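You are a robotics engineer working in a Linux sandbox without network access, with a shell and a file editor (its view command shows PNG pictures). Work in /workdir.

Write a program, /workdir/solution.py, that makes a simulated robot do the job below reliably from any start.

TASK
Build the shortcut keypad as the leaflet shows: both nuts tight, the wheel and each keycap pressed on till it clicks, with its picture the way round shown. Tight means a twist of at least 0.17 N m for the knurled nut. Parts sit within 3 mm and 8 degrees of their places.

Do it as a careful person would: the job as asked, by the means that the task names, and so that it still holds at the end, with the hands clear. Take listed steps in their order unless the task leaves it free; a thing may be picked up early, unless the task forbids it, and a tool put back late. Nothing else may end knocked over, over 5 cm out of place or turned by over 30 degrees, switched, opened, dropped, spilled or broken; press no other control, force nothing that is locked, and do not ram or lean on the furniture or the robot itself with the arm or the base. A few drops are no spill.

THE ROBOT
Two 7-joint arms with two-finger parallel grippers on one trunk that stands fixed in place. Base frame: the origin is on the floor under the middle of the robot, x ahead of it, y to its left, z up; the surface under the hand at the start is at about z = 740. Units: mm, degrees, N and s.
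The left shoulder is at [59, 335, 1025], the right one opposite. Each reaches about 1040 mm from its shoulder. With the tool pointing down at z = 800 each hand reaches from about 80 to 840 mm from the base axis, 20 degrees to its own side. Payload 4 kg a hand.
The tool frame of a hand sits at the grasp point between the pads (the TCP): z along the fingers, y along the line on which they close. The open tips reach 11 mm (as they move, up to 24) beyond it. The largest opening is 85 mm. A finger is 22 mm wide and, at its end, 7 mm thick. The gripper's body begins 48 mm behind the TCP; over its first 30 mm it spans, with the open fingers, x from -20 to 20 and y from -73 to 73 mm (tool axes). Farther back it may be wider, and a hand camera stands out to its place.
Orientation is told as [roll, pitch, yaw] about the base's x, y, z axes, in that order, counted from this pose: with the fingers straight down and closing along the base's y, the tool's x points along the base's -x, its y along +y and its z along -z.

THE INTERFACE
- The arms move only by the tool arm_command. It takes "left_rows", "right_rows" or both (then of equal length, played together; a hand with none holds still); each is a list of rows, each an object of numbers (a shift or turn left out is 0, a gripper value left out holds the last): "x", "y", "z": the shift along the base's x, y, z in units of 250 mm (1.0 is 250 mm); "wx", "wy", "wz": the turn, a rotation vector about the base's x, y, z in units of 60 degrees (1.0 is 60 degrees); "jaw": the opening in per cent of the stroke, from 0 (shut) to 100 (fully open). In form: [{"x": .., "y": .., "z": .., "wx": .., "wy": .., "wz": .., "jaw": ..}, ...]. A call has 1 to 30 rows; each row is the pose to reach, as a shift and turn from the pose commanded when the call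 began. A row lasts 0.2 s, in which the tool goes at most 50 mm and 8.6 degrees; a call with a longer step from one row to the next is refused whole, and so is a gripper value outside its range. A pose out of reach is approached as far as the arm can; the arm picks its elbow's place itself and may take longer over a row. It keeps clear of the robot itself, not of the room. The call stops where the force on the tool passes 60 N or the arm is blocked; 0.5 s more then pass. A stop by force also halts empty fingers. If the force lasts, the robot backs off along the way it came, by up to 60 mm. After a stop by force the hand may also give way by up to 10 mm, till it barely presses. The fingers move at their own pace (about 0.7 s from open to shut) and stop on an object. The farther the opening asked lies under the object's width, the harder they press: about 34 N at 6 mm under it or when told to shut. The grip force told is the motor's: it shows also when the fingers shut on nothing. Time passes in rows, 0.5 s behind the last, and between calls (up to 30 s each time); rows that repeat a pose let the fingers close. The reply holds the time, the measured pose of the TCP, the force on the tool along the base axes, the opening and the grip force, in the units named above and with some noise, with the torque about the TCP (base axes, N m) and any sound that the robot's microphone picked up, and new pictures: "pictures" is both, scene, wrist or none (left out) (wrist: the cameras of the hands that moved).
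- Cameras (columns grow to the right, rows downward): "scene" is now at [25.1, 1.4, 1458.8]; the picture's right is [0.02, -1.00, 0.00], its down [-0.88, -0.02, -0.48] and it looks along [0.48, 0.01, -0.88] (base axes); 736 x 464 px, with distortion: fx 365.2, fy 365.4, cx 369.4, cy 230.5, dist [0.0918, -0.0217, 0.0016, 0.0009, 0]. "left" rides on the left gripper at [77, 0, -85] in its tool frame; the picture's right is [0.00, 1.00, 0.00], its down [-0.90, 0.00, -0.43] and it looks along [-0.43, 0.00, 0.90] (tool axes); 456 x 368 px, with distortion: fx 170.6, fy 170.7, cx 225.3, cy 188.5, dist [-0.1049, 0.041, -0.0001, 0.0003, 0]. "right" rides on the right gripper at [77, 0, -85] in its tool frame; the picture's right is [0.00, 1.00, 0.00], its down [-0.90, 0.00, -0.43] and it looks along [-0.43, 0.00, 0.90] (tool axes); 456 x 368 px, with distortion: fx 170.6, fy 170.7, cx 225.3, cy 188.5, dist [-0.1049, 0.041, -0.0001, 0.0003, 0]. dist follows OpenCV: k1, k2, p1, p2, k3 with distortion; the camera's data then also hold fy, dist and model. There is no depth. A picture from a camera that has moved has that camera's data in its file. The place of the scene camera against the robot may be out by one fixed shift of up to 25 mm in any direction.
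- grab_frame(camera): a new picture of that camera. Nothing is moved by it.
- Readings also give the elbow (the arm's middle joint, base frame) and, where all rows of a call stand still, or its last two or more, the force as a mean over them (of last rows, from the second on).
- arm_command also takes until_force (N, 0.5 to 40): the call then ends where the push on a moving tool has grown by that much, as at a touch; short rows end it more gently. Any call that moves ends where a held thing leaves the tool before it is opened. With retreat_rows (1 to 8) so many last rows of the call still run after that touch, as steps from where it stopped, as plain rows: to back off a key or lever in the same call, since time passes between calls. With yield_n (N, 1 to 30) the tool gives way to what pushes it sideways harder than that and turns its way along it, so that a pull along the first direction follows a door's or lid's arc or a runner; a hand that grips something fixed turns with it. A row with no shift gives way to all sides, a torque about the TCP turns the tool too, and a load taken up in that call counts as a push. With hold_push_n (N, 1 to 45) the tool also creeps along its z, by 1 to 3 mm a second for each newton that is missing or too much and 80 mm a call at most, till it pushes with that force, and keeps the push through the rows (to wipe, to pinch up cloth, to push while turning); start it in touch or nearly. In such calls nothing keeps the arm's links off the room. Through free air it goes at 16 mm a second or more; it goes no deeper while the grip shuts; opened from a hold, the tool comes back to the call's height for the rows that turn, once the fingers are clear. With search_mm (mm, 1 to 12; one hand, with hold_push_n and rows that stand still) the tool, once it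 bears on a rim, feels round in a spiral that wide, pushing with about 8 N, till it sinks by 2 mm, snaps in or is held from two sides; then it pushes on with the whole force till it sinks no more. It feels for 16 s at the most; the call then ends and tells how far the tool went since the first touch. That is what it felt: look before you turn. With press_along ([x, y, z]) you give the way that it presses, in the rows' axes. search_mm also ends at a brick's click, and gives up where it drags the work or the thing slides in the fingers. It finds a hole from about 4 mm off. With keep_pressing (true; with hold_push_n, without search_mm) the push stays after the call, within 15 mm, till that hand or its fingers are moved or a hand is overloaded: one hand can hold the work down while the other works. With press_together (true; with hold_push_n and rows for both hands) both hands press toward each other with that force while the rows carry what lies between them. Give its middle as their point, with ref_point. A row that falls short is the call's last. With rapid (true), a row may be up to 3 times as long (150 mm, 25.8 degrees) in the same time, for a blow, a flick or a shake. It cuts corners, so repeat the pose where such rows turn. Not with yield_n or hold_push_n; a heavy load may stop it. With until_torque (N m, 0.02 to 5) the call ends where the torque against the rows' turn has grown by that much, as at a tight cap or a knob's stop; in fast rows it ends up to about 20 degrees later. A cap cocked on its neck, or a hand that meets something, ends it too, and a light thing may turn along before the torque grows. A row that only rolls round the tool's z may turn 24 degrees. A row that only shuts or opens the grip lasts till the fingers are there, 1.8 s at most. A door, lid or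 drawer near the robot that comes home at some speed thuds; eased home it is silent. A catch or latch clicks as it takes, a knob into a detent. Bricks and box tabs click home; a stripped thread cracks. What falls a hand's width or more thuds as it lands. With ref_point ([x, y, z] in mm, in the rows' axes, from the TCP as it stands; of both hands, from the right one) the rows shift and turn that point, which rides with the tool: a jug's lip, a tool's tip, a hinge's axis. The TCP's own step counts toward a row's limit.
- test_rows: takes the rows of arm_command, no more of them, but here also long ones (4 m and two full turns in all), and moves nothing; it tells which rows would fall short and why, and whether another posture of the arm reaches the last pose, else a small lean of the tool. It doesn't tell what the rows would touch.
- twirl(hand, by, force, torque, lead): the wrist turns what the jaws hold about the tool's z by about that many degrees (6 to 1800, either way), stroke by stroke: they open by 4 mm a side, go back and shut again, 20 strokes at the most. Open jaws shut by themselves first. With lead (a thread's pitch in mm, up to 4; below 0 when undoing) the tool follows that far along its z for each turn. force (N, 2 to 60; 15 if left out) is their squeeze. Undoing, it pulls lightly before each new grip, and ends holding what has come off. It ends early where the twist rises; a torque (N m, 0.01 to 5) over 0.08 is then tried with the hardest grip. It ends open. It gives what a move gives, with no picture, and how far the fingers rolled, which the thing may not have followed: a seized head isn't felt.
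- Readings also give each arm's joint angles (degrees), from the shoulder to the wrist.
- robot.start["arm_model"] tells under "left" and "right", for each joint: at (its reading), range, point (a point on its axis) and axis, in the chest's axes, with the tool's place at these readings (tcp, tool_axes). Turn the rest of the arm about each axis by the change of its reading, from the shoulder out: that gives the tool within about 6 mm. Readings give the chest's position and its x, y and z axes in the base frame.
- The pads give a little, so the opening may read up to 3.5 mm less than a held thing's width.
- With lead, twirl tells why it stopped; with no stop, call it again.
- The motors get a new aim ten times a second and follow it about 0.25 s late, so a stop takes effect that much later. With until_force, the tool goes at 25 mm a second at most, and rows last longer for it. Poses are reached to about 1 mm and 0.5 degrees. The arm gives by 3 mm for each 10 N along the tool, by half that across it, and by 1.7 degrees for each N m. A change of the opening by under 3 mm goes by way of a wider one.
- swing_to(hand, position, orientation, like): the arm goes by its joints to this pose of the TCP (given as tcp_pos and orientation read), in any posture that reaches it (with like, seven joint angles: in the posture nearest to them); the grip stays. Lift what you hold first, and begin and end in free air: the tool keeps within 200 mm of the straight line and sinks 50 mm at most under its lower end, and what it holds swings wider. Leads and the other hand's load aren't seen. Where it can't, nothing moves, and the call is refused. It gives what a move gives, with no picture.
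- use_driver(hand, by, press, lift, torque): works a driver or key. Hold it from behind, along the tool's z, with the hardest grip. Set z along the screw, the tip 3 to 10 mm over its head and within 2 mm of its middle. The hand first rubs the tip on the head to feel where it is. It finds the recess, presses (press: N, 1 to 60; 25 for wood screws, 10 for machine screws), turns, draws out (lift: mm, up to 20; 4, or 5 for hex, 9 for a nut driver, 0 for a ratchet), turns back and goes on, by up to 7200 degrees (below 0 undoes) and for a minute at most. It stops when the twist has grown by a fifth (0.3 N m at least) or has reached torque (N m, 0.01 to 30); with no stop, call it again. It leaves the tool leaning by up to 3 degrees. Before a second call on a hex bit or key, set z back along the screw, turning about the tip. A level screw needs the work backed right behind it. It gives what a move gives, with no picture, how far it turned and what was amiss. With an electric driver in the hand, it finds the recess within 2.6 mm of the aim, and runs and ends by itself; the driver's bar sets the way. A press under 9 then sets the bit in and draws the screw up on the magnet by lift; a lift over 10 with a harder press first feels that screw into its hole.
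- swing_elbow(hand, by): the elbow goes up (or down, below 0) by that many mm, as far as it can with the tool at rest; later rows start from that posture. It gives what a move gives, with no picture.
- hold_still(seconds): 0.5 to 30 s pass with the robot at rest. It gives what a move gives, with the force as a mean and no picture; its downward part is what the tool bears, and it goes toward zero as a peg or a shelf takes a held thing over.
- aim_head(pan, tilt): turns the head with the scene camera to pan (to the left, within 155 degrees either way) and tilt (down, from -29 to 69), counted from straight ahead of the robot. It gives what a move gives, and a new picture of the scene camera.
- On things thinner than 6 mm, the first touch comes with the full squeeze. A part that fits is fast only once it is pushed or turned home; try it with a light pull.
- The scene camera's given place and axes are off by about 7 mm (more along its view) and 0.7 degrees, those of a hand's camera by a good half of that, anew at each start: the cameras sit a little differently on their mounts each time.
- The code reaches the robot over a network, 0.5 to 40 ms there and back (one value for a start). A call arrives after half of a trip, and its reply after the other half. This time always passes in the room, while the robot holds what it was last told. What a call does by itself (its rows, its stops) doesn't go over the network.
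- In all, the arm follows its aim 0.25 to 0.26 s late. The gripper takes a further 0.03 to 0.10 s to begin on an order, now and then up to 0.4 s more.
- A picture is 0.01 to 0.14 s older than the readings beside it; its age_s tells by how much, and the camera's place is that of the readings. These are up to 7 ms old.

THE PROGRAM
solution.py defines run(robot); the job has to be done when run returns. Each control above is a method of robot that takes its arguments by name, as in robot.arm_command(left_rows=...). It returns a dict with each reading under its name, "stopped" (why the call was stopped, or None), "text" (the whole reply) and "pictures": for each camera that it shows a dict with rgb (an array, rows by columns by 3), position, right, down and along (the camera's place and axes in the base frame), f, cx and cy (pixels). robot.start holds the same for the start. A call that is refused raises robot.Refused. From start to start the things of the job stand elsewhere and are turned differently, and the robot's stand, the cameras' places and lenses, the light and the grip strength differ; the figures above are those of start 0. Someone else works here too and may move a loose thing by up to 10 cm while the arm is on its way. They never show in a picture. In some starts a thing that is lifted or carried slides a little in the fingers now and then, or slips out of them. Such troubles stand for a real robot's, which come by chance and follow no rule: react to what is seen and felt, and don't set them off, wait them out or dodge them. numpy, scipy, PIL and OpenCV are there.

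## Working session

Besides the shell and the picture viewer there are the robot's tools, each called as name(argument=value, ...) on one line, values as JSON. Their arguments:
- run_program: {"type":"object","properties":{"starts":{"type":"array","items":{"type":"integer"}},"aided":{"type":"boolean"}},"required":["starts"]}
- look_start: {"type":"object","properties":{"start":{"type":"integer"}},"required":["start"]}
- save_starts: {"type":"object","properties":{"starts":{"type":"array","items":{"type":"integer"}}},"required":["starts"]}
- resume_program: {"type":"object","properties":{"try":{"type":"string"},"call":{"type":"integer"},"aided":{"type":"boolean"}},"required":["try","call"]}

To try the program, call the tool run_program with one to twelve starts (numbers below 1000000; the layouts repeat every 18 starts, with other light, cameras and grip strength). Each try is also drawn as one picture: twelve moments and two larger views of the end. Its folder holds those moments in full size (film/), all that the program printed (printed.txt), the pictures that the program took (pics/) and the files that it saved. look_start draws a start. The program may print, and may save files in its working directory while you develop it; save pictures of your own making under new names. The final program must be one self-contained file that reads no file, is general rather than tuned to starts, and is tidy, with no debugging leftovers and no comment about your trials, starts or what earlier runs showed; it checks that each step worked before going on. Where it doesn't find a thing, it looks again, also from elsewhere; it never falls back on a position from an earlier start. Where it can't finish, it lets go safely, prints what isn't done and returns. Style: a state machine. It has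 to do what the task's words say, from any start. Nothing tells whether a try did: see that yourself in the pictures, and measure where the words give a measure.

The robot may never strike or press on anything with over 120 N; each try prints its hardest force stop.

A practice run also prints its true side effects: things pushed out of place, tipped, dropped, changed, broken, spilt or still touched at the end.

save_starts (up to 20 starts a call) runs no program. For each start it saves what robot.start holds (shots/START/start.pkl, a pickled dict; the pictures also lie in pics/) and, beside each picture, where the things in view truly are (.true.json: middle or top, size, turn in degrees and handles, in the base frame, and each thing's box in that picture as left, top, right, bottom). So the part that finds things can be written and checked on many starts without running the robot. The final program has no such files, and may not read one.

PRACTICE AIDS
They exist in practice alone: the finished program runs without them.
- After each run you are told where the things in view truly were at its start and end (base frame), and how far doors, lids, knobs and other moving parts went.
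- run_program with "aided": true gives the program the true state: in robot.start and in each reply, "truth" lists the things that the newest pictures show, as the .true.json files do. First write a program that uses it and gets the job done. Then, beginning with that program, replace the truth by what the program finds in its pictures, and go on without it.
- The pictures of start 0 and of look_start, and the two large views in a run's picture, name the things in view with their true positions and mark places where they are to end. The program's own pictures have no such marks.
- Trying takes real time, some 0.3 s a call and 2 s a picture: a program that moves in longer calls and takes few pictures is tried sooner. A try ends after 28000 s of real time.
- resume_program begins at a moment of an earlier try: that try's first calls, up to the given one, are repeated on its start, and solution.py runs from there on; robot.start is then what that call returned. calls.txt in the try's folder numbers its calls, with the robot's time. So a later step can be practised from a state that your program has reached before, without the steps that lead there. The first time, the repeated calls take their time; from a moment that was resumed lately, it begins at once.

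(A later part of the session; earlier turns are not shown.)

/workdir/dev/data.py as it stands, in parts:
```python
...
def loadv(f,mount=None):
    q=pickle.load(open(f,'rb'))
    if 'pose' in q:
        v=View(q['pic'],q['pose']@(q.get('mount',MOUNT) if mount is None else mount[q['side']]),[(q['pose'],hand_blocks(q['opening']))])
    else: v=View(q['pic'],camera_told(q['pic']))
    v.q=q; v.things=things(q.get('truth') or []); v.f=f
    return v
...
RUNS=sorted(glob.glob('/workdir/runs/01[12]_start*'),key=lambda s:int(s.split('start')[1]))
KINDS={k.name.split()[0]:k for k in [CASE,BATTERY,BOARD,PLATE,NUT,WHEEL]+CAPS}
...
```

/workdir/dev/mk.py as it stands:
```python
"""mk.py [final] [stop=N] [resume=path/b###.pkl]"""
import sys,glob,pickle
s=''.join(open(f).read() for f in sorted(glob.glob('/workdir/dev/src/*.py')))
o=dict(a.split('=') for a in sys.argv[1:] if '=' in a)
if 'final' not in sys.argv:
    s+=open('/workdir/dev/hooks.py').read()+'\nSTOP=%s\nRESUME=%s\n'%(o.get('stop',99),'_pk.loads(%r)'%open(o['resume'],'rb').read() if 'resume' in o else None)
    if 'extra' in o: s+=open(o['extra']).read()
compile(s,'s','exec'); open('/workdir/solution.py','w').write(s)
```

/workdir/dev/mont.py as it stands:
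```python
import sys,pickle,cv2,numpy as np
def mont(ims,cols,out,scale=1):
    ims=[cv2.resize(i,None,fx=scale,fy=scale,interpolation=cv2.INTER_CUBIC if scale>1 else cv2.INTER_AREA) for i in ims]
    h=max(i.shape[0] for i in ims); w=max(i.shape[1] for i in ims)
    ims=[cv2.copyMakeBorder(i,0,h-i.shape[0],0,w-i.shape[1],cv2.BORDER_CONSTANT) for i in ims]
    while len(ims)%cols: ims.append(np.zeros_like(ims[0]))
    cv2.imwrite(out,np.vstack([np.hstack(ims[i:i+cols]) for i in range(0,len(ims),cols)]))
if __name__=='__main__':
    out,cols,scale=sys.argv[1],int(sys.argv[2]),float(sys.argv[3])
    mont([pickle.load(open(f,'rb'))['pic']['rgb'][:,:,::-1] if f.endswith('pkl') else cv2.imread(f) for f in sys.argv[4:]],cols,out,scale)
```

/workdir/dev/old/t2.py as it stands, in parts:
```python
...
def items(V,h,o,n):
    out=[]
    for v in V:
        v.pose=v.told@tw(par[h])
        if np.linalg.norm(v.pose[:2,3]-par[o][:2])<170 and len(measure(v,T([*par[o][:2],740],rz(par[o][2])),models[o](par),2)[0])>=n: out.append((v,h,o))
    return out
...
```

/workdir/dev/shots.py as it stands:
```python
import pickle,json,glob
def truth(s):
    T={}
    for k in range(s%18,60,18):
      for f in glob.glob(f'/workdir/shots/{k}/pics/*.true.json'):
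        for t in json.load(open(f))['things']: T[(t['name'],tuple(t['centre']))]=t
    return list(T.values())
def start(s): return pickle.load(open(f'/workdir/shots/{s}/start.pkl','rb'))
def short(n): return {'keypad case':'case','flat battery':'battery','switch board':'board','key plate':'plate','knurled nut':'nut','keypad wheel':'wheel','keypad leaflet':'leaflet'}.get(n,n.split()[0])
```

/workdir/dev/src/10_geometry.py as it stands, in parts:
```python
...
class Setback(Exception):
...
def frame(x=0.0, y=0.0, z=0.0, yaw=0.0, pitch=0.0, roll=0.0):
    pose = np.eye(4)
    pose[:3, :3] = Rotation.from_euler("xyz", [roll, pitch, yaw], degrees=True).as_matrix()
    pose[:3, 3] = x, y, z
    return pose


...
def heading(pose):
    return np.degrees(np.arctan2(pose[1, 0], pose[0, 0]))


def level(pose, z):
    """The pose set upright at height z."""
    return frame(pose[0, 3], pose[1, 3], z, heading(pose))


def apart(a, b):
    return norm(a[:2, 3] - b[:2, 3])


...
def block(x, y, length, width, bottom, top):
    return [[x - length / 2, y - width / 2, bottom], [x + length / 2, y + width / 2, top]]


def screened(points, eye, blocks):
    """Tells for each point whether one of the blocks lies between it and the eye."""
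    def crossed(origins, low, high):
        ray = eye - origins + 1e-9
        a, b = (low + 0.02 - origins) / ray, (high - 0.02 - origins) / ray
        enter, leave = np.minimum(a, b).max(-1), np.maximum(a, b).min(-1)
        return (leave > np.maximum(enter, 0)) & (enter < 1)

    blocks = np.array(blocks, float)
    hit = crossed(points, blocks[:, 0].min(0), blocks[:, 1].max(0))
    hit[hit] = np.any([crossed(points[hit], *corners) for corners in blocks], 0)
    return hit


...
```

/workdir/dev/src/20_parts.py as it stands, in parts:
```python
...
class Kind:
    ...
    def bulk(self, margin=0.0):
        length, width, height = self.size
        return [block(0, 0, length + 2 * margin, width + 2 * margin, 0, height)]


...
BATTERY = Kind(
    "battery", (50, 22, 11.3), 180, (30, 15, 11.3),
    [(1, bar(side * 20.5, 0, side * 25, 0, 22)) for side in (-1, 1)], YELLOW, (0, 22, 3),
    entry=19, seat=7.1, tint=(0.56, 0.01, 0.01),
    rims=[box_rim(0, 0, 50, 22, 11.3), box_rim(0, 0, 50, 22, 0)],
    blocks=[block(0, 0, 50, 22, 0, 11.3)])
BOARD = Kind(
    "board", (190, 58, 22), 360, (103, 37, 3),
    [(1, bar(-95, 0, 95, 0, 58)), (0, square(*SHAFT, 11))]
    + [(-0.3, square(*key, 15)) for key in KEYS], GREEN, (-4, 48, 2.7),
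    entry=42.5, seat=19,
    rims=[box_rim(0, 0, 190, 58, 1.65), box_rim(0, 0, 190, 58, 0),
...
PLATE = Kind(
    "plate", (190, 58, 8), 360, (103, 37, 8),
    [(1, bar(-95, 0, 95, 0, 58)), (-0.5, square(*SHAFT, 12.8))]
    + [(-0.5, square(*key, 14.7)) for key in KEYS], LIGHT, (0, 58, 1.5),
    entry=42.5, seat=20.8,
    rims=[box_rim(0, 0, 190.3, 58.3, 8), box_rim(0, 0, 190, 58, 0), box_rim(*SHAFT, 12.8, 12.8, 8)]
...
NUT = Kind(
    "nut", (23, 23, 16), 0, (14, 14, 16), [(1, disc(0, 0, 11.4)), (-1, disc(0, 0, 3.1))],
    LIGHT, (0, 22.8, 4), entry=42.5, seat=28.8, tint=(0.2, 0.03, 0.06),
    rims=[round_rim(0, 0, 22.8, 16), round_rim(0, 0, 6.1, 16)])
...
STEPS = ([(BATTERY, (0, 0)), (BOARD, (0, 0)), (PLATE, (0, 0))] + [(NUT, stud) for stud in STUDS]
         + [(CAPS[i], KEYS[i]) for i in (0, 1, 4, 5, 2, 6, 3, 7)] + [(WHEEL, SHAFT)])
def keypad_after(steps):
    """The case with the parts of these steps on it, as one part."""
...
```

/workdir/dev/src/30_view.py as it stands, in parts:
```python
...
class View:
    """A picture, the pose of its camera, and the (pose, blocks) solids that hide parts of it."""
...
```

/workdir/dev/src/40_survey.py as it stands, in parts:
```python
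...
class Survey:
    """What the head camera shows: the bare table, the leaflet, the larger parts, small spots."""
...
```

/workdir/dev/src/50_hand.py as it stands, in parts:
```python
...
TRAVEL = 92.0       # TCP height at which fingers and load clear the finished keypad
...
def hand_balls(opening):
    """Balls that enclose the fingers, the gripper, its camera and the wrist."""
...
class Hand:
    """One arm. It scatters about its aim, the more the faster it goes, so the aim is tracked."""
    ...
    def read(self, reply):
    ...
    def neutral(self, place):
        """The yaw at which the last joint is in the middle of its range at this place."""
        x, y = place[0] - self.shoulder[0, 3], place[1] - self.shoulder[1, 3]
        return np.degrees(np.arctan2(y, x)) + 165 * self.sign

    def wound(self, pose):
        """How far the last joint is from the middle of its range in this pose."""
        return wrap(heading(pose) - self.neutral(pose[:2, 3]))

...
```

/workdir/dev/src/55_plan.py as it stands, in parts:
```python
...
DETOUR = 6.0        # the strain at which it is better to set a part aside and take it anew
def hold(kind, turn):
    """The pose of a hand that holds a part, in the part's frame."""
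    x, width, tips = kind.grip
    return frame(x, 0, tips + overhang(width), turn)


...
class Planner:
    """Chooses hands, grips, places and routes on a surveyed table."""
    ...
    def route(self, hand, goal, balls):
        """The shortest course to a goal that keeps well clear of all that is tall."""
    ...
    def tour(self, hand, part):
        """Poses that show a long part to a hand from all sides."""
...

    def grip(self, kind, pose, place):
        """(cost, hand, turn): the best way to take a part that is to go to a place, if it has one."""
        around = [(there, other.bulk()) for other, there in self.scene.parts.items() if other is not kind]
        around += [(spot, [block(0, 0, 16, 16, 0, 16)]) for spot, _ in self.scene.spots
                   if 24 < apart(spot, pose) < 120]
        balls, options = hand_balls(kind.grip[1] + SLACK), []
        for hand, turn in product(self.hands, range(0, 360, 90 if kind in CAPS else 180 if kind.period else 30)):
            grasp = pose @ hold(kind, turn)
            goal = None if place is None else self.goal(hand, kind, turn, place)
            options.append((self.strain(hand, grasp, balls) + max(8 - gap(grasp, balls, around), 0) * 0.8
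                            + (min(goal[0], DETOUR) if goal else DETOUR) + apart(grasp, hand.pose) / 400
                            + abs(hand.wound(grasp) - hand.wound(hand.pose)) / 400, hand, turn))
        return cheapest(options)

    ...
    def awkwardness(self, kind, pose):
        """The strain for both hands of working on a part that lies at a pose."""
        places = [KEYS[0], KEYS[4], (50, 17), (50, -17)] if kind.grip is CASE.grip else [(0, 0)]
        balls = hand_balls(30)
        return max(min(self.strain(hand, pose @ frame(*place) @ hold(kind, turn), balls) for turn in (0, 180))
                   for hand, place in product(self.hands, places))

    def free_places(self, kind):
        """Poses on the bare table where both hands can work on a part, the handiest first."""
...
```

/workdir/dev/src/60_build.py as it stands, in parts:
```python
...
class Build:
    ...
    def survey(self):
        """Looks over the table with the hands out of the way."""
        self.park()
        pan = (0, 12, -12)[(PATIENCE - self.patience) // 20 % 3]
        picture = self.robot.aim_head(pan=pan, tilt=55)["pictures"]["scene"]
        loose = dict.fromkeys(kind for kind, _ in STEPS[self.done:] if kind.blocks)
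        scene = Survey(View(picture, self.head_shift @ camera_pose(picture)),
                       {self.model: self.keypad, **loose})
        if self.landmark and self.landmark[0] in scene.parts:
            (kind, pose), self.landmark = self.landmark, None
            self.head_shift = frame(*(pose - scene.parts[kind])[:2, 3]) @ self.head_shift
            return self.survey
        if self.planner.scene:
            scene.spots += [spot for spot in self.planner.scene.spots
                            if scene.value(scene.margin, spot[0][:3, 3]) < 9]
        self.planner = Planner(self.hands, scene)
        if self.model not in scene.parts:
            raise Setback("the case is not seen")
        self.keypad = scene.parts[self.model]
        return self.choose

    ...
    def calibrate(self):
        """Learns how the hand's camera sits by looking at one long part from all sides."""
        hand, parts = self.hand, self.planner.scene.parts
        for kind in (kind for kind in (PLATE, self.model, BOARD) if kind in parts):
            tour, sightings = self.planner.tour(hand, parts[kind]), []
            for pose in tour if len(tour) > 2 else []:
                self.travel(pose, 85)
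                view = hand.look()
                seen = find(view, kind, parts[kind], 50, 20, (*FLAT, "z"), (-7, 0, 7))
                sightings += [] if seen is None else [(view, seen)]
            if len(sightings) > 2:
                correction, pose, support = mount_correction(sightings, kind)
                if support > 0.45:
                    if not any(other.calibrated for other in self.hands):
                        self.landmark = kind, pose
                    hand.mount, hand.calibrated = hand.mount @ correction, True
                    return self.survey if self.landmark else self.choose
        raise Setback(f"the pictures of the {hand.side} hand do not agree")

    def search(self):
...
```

```bash
cd /workdir/dev; cat > ed.py <<'EOF'
def sub(f,a,b):
    f='/workdir/dev/'+f; s=open(f).read(); assert s.count(a)==1,(f,a,s.count(a)); open(f,'w').write(s.replace(a,b))
def between(f,a,b,new):
    f='/workdir/dev/'+f; s=open(f).read(); i=s.index(a); j=s.index(b,i+1) if b else len(s); open(f,'w').write(s[:i]+new+s[j:])
EOF
python3 - <<'EOF'
from ed import *
sub('src/10_geometry.py','''    blocks = np.array(blocks, float)
    hit = crossed(points, blocks[:, 0].min(0), blocks[:, 1].max(0))''','''    blocks = np.reshape(blocks, (-1, 2, 3))
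    hit = crossed(points, blocks[:, 0].min(0, initial=0), blocks[:, 1].max(0, initial=0))''')
EOF
cat > tplan.py <<'EOF'
from data import *
from shots import start
import time
class R: pass
for r in RUNS:
    s=int(r.split('start')[1]); rb=R(); rb.start=start(s)
    H=[Hand(rb,'left'),Hand(rb,'right')]
    for h in H: h.pose=h.rest; h.aim=h.rest[:3,3]; h.yaw=h.neutral(h.aim)+h.wound(h.rest)
    v=loadv(r+'/scene.pkl'); M=keypad_after([]); W=dict.fromkeys([M,BATTERY,BOARD,PLATE]); t=time.time()
    S=Survey(v,W); T=dict(v.things); th=v.things
    v=View(v.picture,frame(*(T['plate']-S.parts[PLATE])[:2,3])@v.pose); S=Survey(v,W)
    P=Planner(H,S); K=S.parts[M]; o=['%d t%.1f awk %.1f'%(s,time.time()-t,P.awkwardness(M,K))]; t=time.time()
    f=next(P.free_places(M),None); o.append('free %s %.1f'%(f is not None and (f[:2,3],round(heading(f))),time.time()-t))
    if P.awkwardness(M,K)>DETOUR and f is not None: K=f
    nuts=[p for n,p in th if n=='nut']; t=time.time()
    for kind,pl in STEPS:
        p=nuts.pop() if kind is NUT else T[kind.name.split()[0]]
        g=P.grip(kind,p,K@frame(*pl,kind.seat))
        o.append('%s:%s'%(kind.name[:2],g and '%s%.1f'%(g[1].side[0],g[0])))
        if g: st=P.route(g[1],level(p@hold(kind,g[2]),TRAVEL),hand_balls(60))
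    o.append([len(P.tour(H[0],S.parts[PLATE])),len(P.tour(H[1],K))])
    print(*o,round(time.time()-t,1))
EOF
python3 tplan.py
```

```text
1 t2.4 awk 0.0 free False 0.0 ba:l0.8 bo:l0.6 pl:l0.8 nu:l0.6 nu:r0.7 re:r1.1 gr:r0.5 wh:r0.3 bl:r0.7 ye:r0.7 or:r1.0 bl:r0.9 pu:r7.4 wh:r3.6 [4, 4] 0.1
2 t2.5 awk 0.0 free (array([278.,  -4.]), 90) 0.1 ba:l0.8 bo:l0.3 pl:l3.8 nu:l1.1 nu:l1.1 re:r7.1 gr:l1.2 wh:r0.8 bl:l1.7 ye:r1.3 or:r2.1 bl:r0.8 pu:l5.3 wh:r1.0 [4, 4] 0.1
3 t2.5 awk 0.0 free (array([326., 140.]), 120) 0.0 ba:l1.0 bo:l0.6 pl:l2.0 nu:r0.9 nu:l0.8 re:l1.2 gr:r0.7 wh:r2.5 bl:r0.6 ye:r2.2 or:r2.6 bl:r1.6 pu:l4.0 wh:r1.0 [4, 4] 0.1
4 t2.5 awk 0.0 free (array([ 262., -100.]), 90) 0.0 ba:l1.2 bo:l1.0 pl:l0.8 nu:l0.9 nu:l0.5 re:r0.5 gr:r0.9 wh:r0.9 bl:r0.3 ye:l1.0 or:l1.1 bl:r0.5 pu:r0.7 wh:r0.7 [4, 4] 0.1
5 t2.4 awk 0.0 free (array([374., -68.]), 90) 0.0 ba:l0.9 bo:l0.5 pl:l0.7 nu:l0.8 nu:l0.7 re:r0.9 gr:r0.7 wh:r1.1 bl:r0.8 ye:r7.4 or:r2.5 bl:r0.8 pu:r5.5 wh:r0.8 [4, 4] 0.1
6 t2.4 awk inf free (array([518., -36.]), 30) 0.1 ba:l1.1 bo:l0.4 pl:l1.0 nu:l0.9 nu:l0.9 re:r1.2 gr:r1.0 wh:l1.3 bl:r1.2 ye:r1.3 or:r1.0 bl:r1.2 pu:r0.9 wh:l0.9 [4, 4] 0.1
7 t2.3 awk 0.8 free (array([ 438., -180.]), 0) 0.1 ba:l0.7 bo:l0.6 pl:l0.7 nu:l0.8 nu:l0.8 re:r1.5 gr:r1.0 wh:r0.7 bl:r0.8 ye:l0.7 or:r0.7 bl:l0.9 pu:r0.8 wh:l1.0 [4, 4] 0.1
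8 t2.3 awk 0.0 free (array([566.,  12.]), 30) 0.0 ba:l0.7 bo:l0.4 pl:l2.5 nu:r0.9 nu:l0.2 re:r1.0 gr:l6.0 wh:l3.9 bl:r0.9 ye:r0.9 or:r0.9 bl:l0.9 pu:r3.9 wh:r0.6 [4, 4] 0.1
9 t2.2 awk 0.2 free (array([342.,  60.]), 60) 0.0 ba:l1.0 bo:l0.4 pl:l1.5 nu:l0.4 nu:l7.0 re:r1.1 gr:r1.2 wh:r6.8 bl:r1.3 ye:r0.9 or:r0.7 bl:r1.3 pu:r0.9 wh:r0.5 [4, 4] 0.1
11 t2.4 awk 0.2 free (array([ 438., -100.]), 0) 0.1 ba:l0.5 bo:l0.4 pl:l1.7 nu:l2.5 nu:l3.1 re:r2.7 gr:r0.6 wh:l0.6 bl:r2.0 ye:l0.7 or:l1.4 bl:l2.0 pu:r0.8 wh:r1.0 [4, 4] 0.1
13 t2.5 awk 0.0 free (array([ 518., -132.]), 30) 0.0 ba:l1.1 bo:l0.5 pl:l1.8 nu:l1.0 nu:l2.8 re:r1.1 gr:r0.9 wh:r0.6 bl:r0.8 ye:r0.9 or:r0.5 bl:r2.1 pu:r0.9 wh:r3.8 [4, 4] 0.1
15 t2.3 awk 0.0 free (array([262., 156.]), 90) 0.0 ba:l0.4 bo:l0.7 pl:l1.1 nu:r0.8 nu:r1.0 re:r0.6 gr:r0.8 wh:r7.8 bl:r0.9 ye:l14.8 or:r2.1 bl:r1.8 pu:r5.6 wh:r1.0 [4, 4] 0.1
16 t2.4 awk 0.0 free (array([ 278., -100.]), 90) 0.1 ba:l1.2 bo:l0.4 pl:l2.7 nu:l0.6 nu:l0.8 re:l1.5 gr:r0.9 wh:l1.0 bl:l5.5 ye:r0.7 or:r0.9 bl:r0.8 pu:r1.3 wh:r0.7 [4, 4] 0.1
17 t2.3 awk 0.0 free (array([438.,  -4.]), 0) 0.0 ba:l0.8 bo:l0.5 pl:l0.8 nu:l1.3 nu:l0.6 re:r0.8 gr:r2.8 wh:r1.0 bl:r6.0 ye:l1.2 or:r0.6 bl:r0.9 pu:r0.4 wh:l1.0 [4, 4] 0.1
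```

```bash
cd /workdir/dev; cat > t.py <<'EOF'
from data import *
for r in RUNS:
    s=int(r.split('start')[1])
    v=loadv(r+'/scene.pkl'); M=keypad_after([]); W=dict.fromkeys([M,BATTERY,BOARD,PLATE])
    S=Survey(v,W); T=dict(v.things); th=v.things
    eye=v.pose[:3,3]
    def errs(sh):
        E=[]
        for n,p in th:
            if n in KINDS and KINDS[n].size[0]<30:
                Q=[eye[:2]+sh[:2]+(q[:2,3]-eye[:2])*(eye[2]+sh[2])/eye[2] for q,_ in S.spots]
                E.append(min(norm(q-p[:2,3]) for q in Q))
        return round(np.median(E)),round(max(E))
    def fit(ks):
        A=[[0,0,.02]];b=[0]
        for k,n in ks:
            q=S.parts[k][:2,3]; d=(q-eye[:2])/eye[2]; A+=[[1,0,d[0]],[0,1,d[1]]]; b+=list(T[n][:2,3]-q)
        return np.linalg.lstsq(np.array(A),np.array(b),rcond=None)[0]
    a,b,c,d=fit([(PLATE,'plate')]),fit([(M,'case')]),fit([(PLATE,'plate'),(M,'case')]),fit([(PLATE,'plate'),(M,'case'),(BATTERY,'battery'),(BOARD,'board')])
    print(s,errs(np.zeros(3)),errs(a),errs(b),errs(c),errs(d),c,d)
EOF
python3 t.py
```

```text
1 (14, 18) (6, 10) (7, 11) (6, 10) (7, 11) [ 1.   -7.7   1.79] [ 1.14 -7.87  0.55]
2 (19, 24) (13, 18) (7, 12) (5, 6) (5, 6) [-1.89 20.   20.16] [-3.08 18.78 20.65]
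3 (26, 32) (9, 19) (7, 15) (6, 15) (7, 15) [15.75  7.28  6.66] [15.31  6.57  6.04]
4 (13, 16) (6, 8) (5, 8) (4, 7) (5, 7) [ 4.21 -6.26  2.7 ] [ 2.45 -6.9   4.84]
5 (21, 27) (4, 9) (3, 9) (3, 6) (3, 7) [13.85 -9.81  4.33] [ 11.52 -10.29   5.96]
6 (8, 15) (6, 9) (7, 12) (4, 9) (3, 8) [-11.67   6.7    8.16] [-10.5    7.17   7.88]
7 (10, 12) (9, 11) (6, 9) (5, 8) (6, 9) [ 8.44 -4.89 -9.52] [ 5.29 -6.28 -6.8 ]
8 (14, 21) (7, 8) (7, 8) (5, 6) (6, 7) [-1.03 14.7   6.51] [-0.94 14.56  5.03]
9 (7, 11) (5, 7) (5, 10) (4, 9) (4, 10) [ 1.75 -0.6   2.24] [ 0.57 -1.4   3.16]
11 (7, 12) (6, 13) (6, 13) (7, 9) (7, 10) [-5.56  2.51  9.16] [-7.52  1.38  9.69]
13 (33, 38) (10, 14) (9, 13) (7, 11) (8, 12) [20.13 12.96 10.89] [20.96 13.03  8.35]
15 (6, 8) (8, 10) (5, 7) (6, 12) (7, 10) [ 10.48   0.88 -17.14] [ 4.32  0.8  -8.08]
16 (9, 11) (9, 11) (4, 8) (2, 8) (2, 9) [-11.35  -6.94  15.11] [-11.74  -7.14  14.49]
17 (14, 19) (13, 17) (10, 14) (6, 14) (6, 13) [-6.27  1.73 19.64] [-5.71  0.65 18.25]
```

```bash
cd /workdir/dev; python3 - <<'EOF'
from ed import *
sub('src/55_plan.py','''        around = [(there, other.bulk()) for other, there in self.scene.parts.items() if other is not kind]
        around += [(spot, [block(0, 0, 16, 16, 0, 16)]) for spot, _ in self.scene.spots
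                   if 24 < apart(spot, pose) < 120]
''','''        around = self.neighbours(kind, pose)
''')
sub('src/55_plan.py','''    def grip(self''','''    def neighbours(self, kind, pose):
        """The solids around a part, shifted by what the survey is out at the part itself."""
        spots = [spot for spot, _ in self.scene.spots if apart(spot, pose) < 120]
        own = self.scene.parts.get(kind, min(spots, key=lambda spot: apart(spot, pose), default=pose))
        shift = frame(*(pose - own)[:2, 3]) if apart(own, pose) < 24 else np.eye(4)
        solids = [(there, other.bulk()) for other, there in self.scene.parts.items() if other is not kind]
        solids += [(spot, [block(0, 0, 14, 14, 0, 16)]) for spot in spots if apart(spot, pose) > 24]
        return [(shift @ there, blocks) for there, blocks in solids]

    def grip(self''')
sub('src/60_build.py','''                    if not any(other.calibrated for other in self.hands):
                        self.landmark = kind, pose
                    hand.mount, hand.calibrated = hand.mount @ correction, True
                    return self.survey if self.landmark else self.choose
''','''                    hand.mount, hand.calibrated = hand.mount @ correction, True
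                    self.landmark = kind, pose
                    return self.survey
''')
sub('src/60_build.py','''        self.keypad = scene.parts[self.model]
''','''        if self.keypad is None or apart(self.keypad, scene.parts[self.model]) > 15:
            self.keypad = scene.parts[self.model]
''')
EOF
python3 tplan.py | cut -d' ' -f1,7- | sed 's/.*ba:/ba:/'; python3 mk.py
```

```text
ba:l0.8 bo:l0.6 pl:l0.8 nu:l0.6 nu:r0.7 re:r1.1 gr:r0.5 wh:r0.3 bl:r0.7 ye:r0.7 or:r1.0 bl:r0.9 pu:r7.4 wh:r1.9 [4, 4] 0.1
ba:l0.8 bo:l0.3 pl:l3.8 nu:l1.1 nu:l1.1 re:r7.1 gr:l1.2 wh:r0.8 bl:l1.7 ye:r1.3 or:r2.1 bl:r0.8 pu:l6.7 wh:r2.1 [4, 4] 0.1
ba:l1.0 bo:l0.6 pl:l2.0 nu:r0.9 nu:l0.8 re:l1.2 gr:r0.7 wh:r2.5 bl:r0.6 ye:r2.2 or:r2.6 bl:r1.6 pu:l4.0 wh:r1.0 [4, 4] 0.1
ba:l1.2 bo:l1.0 pl:l0.8 nu:l0.9 nu:l0.5 re:r0.5 gr:r0.9 wh:r0.9 bl:r0.3 ye:l1.0 or:l1.1 bl:r0.5 pu:r0.7 wh:r0.7 [4, 4] 0.1
ba:l0.9 bo:l0.5 pl:l0.7 nu:l0.8 nu:l0.7 re:r0.9 gr:r0.7 wh:r1.1 bl:r0.8 ye:r7.4 or:r2.5 bl:r0.8 pu:r5.6 wh:r0.8 [4, 4] 0.1
ba:l1.1 bo:l0.4 pl:l1.0 nu:l0.9 nu:l0.9 re:r1.2 gr:r1.0 wh:l1.3 bl:r1.2 ye:r1.3 or:r1.0 bl:r1.2 pu:r0.9 wh:l0.9 [4, 4] 0.1
ba:l0.7 bo:l0.6 pl:l0.7 nu:l0.8 nu:l0.8 re:r1.5 gr:r1.0 wh:r0.7 bl:r0.8 ye:l0.7 or:r0.7 bl:l0.9 pu:r0.8 wh:l1.0 [4, 4] 0.1
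ba:l0.7 bo:l0.4 pl:l2.5 nu:r0.9 nu:l0.2 re:r1.0 gr:r7.2 wh:l3.8 bl:r0.9 ye:r0.9 or:r0.9 bl:l4.7 pu:r3.9 wh:r0.6 [4, 4] 0.1
ba:l1.0 bo:l0.4 pl:l1.5 nu:l0.4 nu:l7.0 re:r1.1 gr:r2.8 wh:r6.8 bl:r1.3 ye:r0.9 or:r0.7 bl:r1.3 pu:r0.9 wh:r0.5 [4, 4] 0.1
ba:l0.5 bo:l0.4 pl:l1.7 nu:l2.5 nu:l3.1 re:r2.7 gr:r0.6 wh:l0.6 bl:r2.0 ye:l0.7 or:l1.4 bl:l6.1 pu:r0.8 wh:r1.0 [4, 4] 0.1
ba:l1.1 bo:l0.5 pl:l1.8 nu:l1.0 nu:l2.8 re:r1.1 gr:r0.9 wh:r0.6 bl:r0.8 ye:r0.9 or:r0.5 bl:r2.1 pu:r0.9 wh:r3.8 [4, 4] 0.1
ba:l0.4 bo:l0.7 pl:l1.1 nu:r0.8 nu:r1.0 re:r0.6 gr:r0.8 wh:r7.8 bl:r0.9 ye:l11.1 or:r2.7 bl:r1.8 pu:r1.2 wh:r1.0 [4, 4] 0.1
ba:l2.2 bo:l0.4 pl:l2.7 nu:l0.6 nu:l0.8 re:l1.5 gr:r4.7 wh:l1.0 bl:l8.8 ye:r0.7 or:r0.9 bl:r0.8 pu:r1.3 wh:r0.7 [4, 4] 0.1
ba:l0.8 bo:l0.5 pl:l0.8 nu:l1.3 nu:l0.6 re:r0.8 gr:r5.2 wh:r1.0 bl:r6.0 ye:l1.2 or:r0.6 bl:r1.2 pu:r0.4 wh:l1.0 [4, 4] 0.1
```

run_program(starts=[0], aided=true)

```text
start 0: the program ran to its end; ended at 644 s after 441 calls; force stops 0; side effects: none; picture: runs/019_start0/film.png
truly, at the start (base frame, mm): keypad case middle [500.0, -83.0, 761.0], turned -4.0 degrees; flat battery middle [496.0, 166.0, 746.0], turned 110.0 degrees; switch board middle [566.0, 137.0, 751.0], turned -89.0 degrees; key plate middle [669.0, 203.0, 744.0], turned 92.0 degrees; knurled nut middle [474.0, 60.0, 748.0], turned -157.0 degrees; knurled nut middle [508.0, -169.0, 748.0], turned -50.0 degrees; red keycap middle [606.0, -236.0, 746.0], turned 51.0 degrees; green keycap middle [359.0, -98.0, 746.0], turned -152.0 degrees; yellow keycap middle [351.0, -209.0, 746.0], turned -79.0 degrees; blue keycap middle [651.0, 5.0, 746.0], turned -149.0 degrees; white keycap middle [423.0, 63.0, 746.0], turned 81.0 degrees; black keycap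 middle [543.0, -9.0, 746.0], turned -55.0 degrees; orange keycap middle [432.0, -239.0, 746.0], turned 169.0 degrees; purple keycap middle [396.0, -298.0, 746.0], turned -163.0 degrees; keypad wheel middle [369.0, 81.0, 748.0], turned 106.0 degrees; keypad leaflet middle [841.0, -25.0, 873.0], turned -89.0 degrees
truly, at the end (base frame, mm): keypad case middle [500.0, -79.0, 761.0], turned -5.0 degrees; switch board middle [500.0, -80.0, 770.0], turned 175.0 degrees; key plate middle [500.0, -80.0, 765.0], turned 175.0 degrees; knurled nut middle [583.0, -87.0, 777.0], turned -37.0 degrees; knurled nut middle [508.0, -169.0, 748.0], turned -50.0 degrees; red keycap middle [606.0, -236.0, 746.0], turned 51.0 degrees; green keycap middle [359.0, -98.0, 746.0], turned -152.0 degrees; yellow keycap middle [351.0, -209.0, 746.0], turned -79.0 degrees; blue keycap middle [651.0, 5.0, 746.0], turned -149.0 degrees; white keycap middle [427.0, 57.0, 746.0], turned 83.0 degrees; black keycap middle [543.0, -9.0, 746.0], turned -55.0 degrees; orange keycap middle [432.0, -239.0, 746.0], turned 169.0 degrees; purple keycap middle [396.0, -298.0, 746.0], turned -163.0 degrees; keypad wheel middle [369.0, 81.0, 748.0], turned 106.0 degrees; putty eraser middle [498.0, -610.0, 749.0], turned -98.0 degrees; pastels middle [598.0, -600.0, 750.0], turned -84.0 degrees
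setback: the fingers did not close on the nut
setback: the fingers did not close on the nut
setback: the fingers did not close on the nut
setback: the fingers did not close on the nut
setback: the fingers did not close on the nut
setback: the fingers did not close on the nut
setback: the fingers did not close on the nut
setback: the fingers did not close on the nut
setback: the fingers did not close on the nut
setback: the fingers did not close on the nut
setback: the fingers did not close on the nut
setback: the fingers did not close on the nut
setback: the fingers did not close on the nut
setback: the fingers did not close on the nut
setback: the fingers did not close on the nut
not done: nut, red keycap, green keycap, white keycap, black keycap, yellow keycap, orange keycap, blue keycap, purple keycap, wheel
```

```bash
cd /workdir; grep -v '^    #' runs/019_start0/log.txt | head -75 | cut -c1-130
```

```text
SURVEY done=0 #3 t7 None left turn=0 partNone keypad(501.3 -85.6 0.0 y176.0) cpu1.3
CHOOSE done=0 #3 t7 battery left turn=0 part(496.4 160.5 0.0 y113.0) keypad(501.3 -85.6 0.0 y176.0) cpu0.0
AIM done=0 #3 t7 battery left turn=0 part(496.4 160.5 0.0 y113.0) keypad(501.3 -85.6 0.0 y176.0) cpu0.0
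CALIBRATE done=0 #15 t25 battery left turn=0 part(496.4 160.5 0.0 y113.0) keypad(501.3 -85.6 0.0 y176.0) cpu3.9
SURVEY done=0 #17 t32 battery left turn=0 part(496.4 160.5 0.0 y113.0) keypad(501.3 -85.6 0.0 y176.0) cpu1.3
SURVEY done=0 #18 t34 battery left turn=0 part(496.4 160.5 0.0 y113.0) keypad(501.3 -85.6 0.0 y176.0) cpu1.2
CHOOSE done=0 #18 t34 battery left turn=0 part(496.4 165.5 0.0 y113.0) keypad(501.3 -85.6 0.0 y176.0) cpu0.0
AIM done=0 #21 t39 battery left turn=0 part(496.2 165.9 0.0 y109.7) keypad(501.3 -85.6 0.0 y176.0) cpu0.0
GRASP done=0 #25 t44 battery left turn=0 part(496.2 165.9 0.0 y109.7) keypad(501.3 -85.6 0.0 y176.0) cpu0.0
CARRY done=0 #28 t50 battery left turn=0 part(496.2 165.9 0.0 y109.7) keypad(499.3 -83.5 0.0 y176.4) cpu0.3
LAY_IN done=0 #46 t71 battery left turn=0 part(496.2 165.9 0.0 y109.7) keypad(499.3 -83.5 0.0 y176.4) cpu0.0
CHECK done=1 #50 t74 battery left turn=0 part(496.2 165.9 0.0 y109.7) keypad(499.0 -82.8 0.0 y176.2) cpu0.3
SURVEY done=1 #52 t81 battery left turn=0 part(496.2 165.9 0.0 y109.7) keypad(499.0 -82.8 0.0 y176.2) cpu1.1
CHOOSE done=1 #52 t81 board left turn=0 part(569.5 137.5 0.0 y-89.0) keypad(499.0 -82.8 0.0 y176.2) cpu0.0
AIM done=1 #55 t86 board left turn=180 part(566.3 136.6 0.0 y-89.4) keypad(499.0 -82.8 0.0 y176.2) cpu0.5
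AIM done=1 #58 t88 board left turn=180 part(566.4 136.8 0.0 y-89.4) keypad(499.0 -82.8 0.0 y176.2) cpu0.5
GRASP done=1 #62 t95 board left turn=180 part(566.4 136.8 0.0 y-89.4) keypad(499.0 -82.8 0.0 y176.2) cpu0.0
CARRY done=1 #68 t101 board left turn=180 part(566.4 136.8 0.0 y-89.4) keypad(499.0 -83.4 0.0 y176.3) cpu0.9
LAY_IN done=1 #71 t108 board left turn=180 part(566.4 136.8 0.0 y-89.4) keypad(499.0 -83.4 0.0 y176.3) cpu0.0
CHECK done=2 #75 t111 board left turn=180 part(566.4 136.8 0.0 y-89.4) keypad(499.9 -83.2 0.0 y176.5) cpu0.5
SURVEY done=2 #77 t115 board left turn=180 part(566.4 136.8 0.0 y-89.4) keypad(499.9 -83.2 0.0 y176.5) cpu0.9
CHOOSE done=2 #77 t115 plate left turn=180 part(669.5 202.5 0.0 y92.0) keypad(499.9 -83.2 0.0 y176.5) cpu0.0
AIM done=2 #80 t122 plate left turn=0 part(669.2 202.9 0.0 y91.7) keypad(499.9 -83.2 0.0 y176.5) cpu0.4
GRASP done=2 #84 t129 plate left turn=0 part(669.2 202.9 0.0 y91.7) keypad(499.9 -83.2 0.0 y176.5) cpu0.0
CARRY done=2 #90 t137 plate left turn=0 part(669.2 202.9 0.0 y91.7) keypad(499.6 -83.5 0.0 y176.4) cpu1.2
LAY_IN done=2 #99 t148 plate left turn=0 part(669.2 202.9 0.0 y91.7) keypad(499.6 -83.5 0.0 y176.4) cpu0.0
CHECK done=3 #103 t152 plate left turn=0 part(669.2 202.9 0.0 y91.7) keypad(499.1 -83.5 0.0 y176.3) cpu0.4
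SURVEY done=3 #105 t158 plate left turn=0 part(669.2 202.9 0.0 y91.7) keypad(499.1 -83.5 0.0 y176.3) cpu0.7
CHOOSE done=3 #105 t158 nut left turn=0 partNone keypad(499.1 -83.5 0.0 y176.3) cpu0.0
SEARCH done=3 #108 t162 nut left turn=0 part(424.7 63.7 0.0 y0.0) keypad(499.1 -83.5 0.0 y176.3) cpu0.0
AIM done=3 #111 t164 nut left turn=30 part(422.0 63.1 0.0 y0.0) keypad(499.1 -83.5 0.0 y176.3) cpu0.1
SETBACK the fingers did not close on the nut
GRASP done=3 #115 t169 nut left turn=30 part(422.0 63.1 0.0 y0.0) keypad(499.1 -83.5 0.0 y176.3) cpu0.0
RECOVER done=3 #116 t170 nut left turn=30 part(422.0 63.1 0.0 y0.0) keypad(499.1 -83.5 0.0 y176.3) cpu0.0
SURVEY done=3 #119 t176 nut left turn=30 part(422.0 63.1 0.0 y0.0) keypad(499.1 -83.5 0.0 y176.3) cpu0.8
CHOOSE done=3 #119 t176 nut left turn=30 partNone keypad(499.1 -83.5 0.0 y176.3) cpu0.0
SEARCH done=3 #122 t181 nut left turn=30 part(424.8 63.0 0.0 y0.0) keypad(499.1 -83.5 0.0 y176.3) cpu0.0
AIM done=3 #125 t183 nut left turn=30 part(422.3 62.7 0.0 y0.0) keypad(499.1 -83.5 0.0 y176.3) cpu0.1
SETBACK the fingers did not close on the nut
GRASP done=3 #129 t188 nut left turn=30 part(422.3 62.7 0.0 y0.0) keypad(499.1 -83.5 0.0 y176.3) cpu0.0
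RECOVER done=3 #130 t189 nut left turn=30 part(422.3 62.7 0.0 y0.0) keypad(499.1 -83.5 0.0 y176.3) cpu0.0
SURVEY done=3 #133 t194 nut left turn=30 part(422.3 62.7 0.0 y0.0) keypad(499.1 -83.5 0.0 y176.3) cpu0.8
CHOOSE done=3 #133 t194 nut left turn=30 partNone keypad(499.1 -83.5 0.0 y176.3) cpu0.0
SEARCH done=3 #136 t199 nut left turn=30 part(424.9 62.2 0.0 y0.0) keypad(499.1 -83.5 0.0 y176.3) cpu0.0
AIM done=3 #139 t202 nut left turn=30 part(422.6 61.9 0.0 y0.0) keypad(499.1 -83.5 0.0 y176.3) cpu0.1
SETBACK the fingers did not close on the nut
GRASP done=3 #143 t207 nut left turn=30 part(422.6 61.9 0.0 y0.0) keypad(499.1 -83.5 0.0 y176.3) cpu0.0
RECOVER done=3 #144 t207 nut left turn=30 part(422.6 61.9 0.0 y0.0) keypad(499.1 -83.5 0.0 y176.3) cpu0.0
SURVEY done=3 #147 t213 nut left turn=30 part(422.6 61.9 0.0 y0.0) keypad(499.1 -83.5 0.0 y176.3) cpu0.7
CHOOSE done=3 #147 t213 nut left turn=30 partNone keypad(499.1 -83.5 0.0 y176.3) cpu0.0
SEARCH done=3 #150 t218 nut left turn=30 part(426.8 60.5 0.0 y0.0) keypad(499.1 -83.5 0.0 y176.3) cpu0.0
AIM done=3 #153 t220 nut left turn=30 part(422.8 59.8 0.0 y0.0) keypad(499.1 -83.5 0.0 y176.3) cpu0.1
AIM done=3 #156 t221 nut left turn=30 part(423.3 59.4 0.0 y0.0) keypad(499.1 -83.5 0.0 y176.3) cpu0.1
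SETBACK the fingers did not close on the nut
GRASP done=3 #160 t226 nut left turn=30 part(423.3 59.4 0.0 y0.0) keypad(499.1 -83.5 0.0 y176.3) cpu0.0
RECOVER done=3 #161 t227 nut left turn=30 part(423.3 59.4 0.0 y0.0) keypad(499.1 -83.5 0.0 y176.3) cpu0.0
SURVEY done=3 #164 t232 nut left turn=30 part(423.3 59.4 0.0 y0.0) keypad(499.1 -83.5 0.0 y176.3) cpu0.7
CHOOSE done=3 #164 t232 nut left turn=30 partNone keypad(499.1 -83.5 0.0 y176.3) cpu0.0
SEARCH done=3 #167 t238 nut left turn=30 part(426.7 59.7 0.0 y0.0) keypad(499.1 -83.5 0.0 y176.3) cpu0.0
AIM done=3 #170 t239 nut left turn=30 part(423.1 59.4 0.0 y0.0) keypad(499.1 -83.5 0.0 y176.3) cpu0.1
AIM done=3 #173 t241 nut left turn=30 part(423.5 59.6 0.0 y0.0) keypad(499.1 -83.5 0.0 y176.3) cpu0.1
SETBACK the fingers did not close on the nut
GRASP done=3 #177 t246 nut left turn=30 part(423.5 59.6 0.0 y0.0) keypad(499.1 -83.5 0.0 y176.3) cpu0.0
RECOVER done=3 #178 t247 nut left turn=30 part(423.5 59.6 0.0 y0.0) keypad(499.1 -83.5 0.0 y176.3) cpu0.0
SURVEY done=3 #181 t252 nut left turn=30 part(423.5 59.6 0.0 y0.0) keypad(499.1 -83.5 0.0 y176.3) cpu0.7
CHOOSE done=3 #181 t252 nut left turn=30 partNone keypad(499.1 -83.5 0.0 y176.3) cpu0.0
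SEARCH done=3 #184 t257 nut left turn=30 part(426.5 60.4 0.0 y0.0) keypad(499.1 -83.5 0.0 y176.3) cpu0.0
AIM done=3 #187 t259 nut left turn=30 part(423.8 60.1 0.0 y0.0) keypad(499.1 -83.5 0.0 y176.3) cpu0.1
SETBACK the fingers did not close on the nut
GRASP done=3 #191 t264 nut left turn=30 part(423.8 60.1 0.0 y0.0) keypad(499.1 -83.5 0.0 y176.3) cpu0.0
RECOVER done=3 #192 t265 nut left turn=30 part(423.8 60.1 0.0 y0.0) keypad(499.1 -83.5 0.0 y176.3) cpu0.0
SURVEY done=3 #195 t270 nut left turn=30 part(423.8 60.1 0.0 y0.0) keypad(499.1 -83.5 0.0 y176.3) cpu0.8
CHOOSE done=3 #195 t270 nut left turn=30 partNone keypad(499.1 -83.5 0.0 y176.3) cpu0.0
SEARCH done=3 #198 t276 nut left turn=30 part(473.4 59.5 0.0 y0.0) keypad(499.1 -83.5 0.0 y176.3) cpu0.0
AIM done=3 #201 t278 nut left turn=30 part(473.5 59.6 0.0 y0.0) keypad(499.1 -83.5 0.0 y176.3) cpu0.1
```

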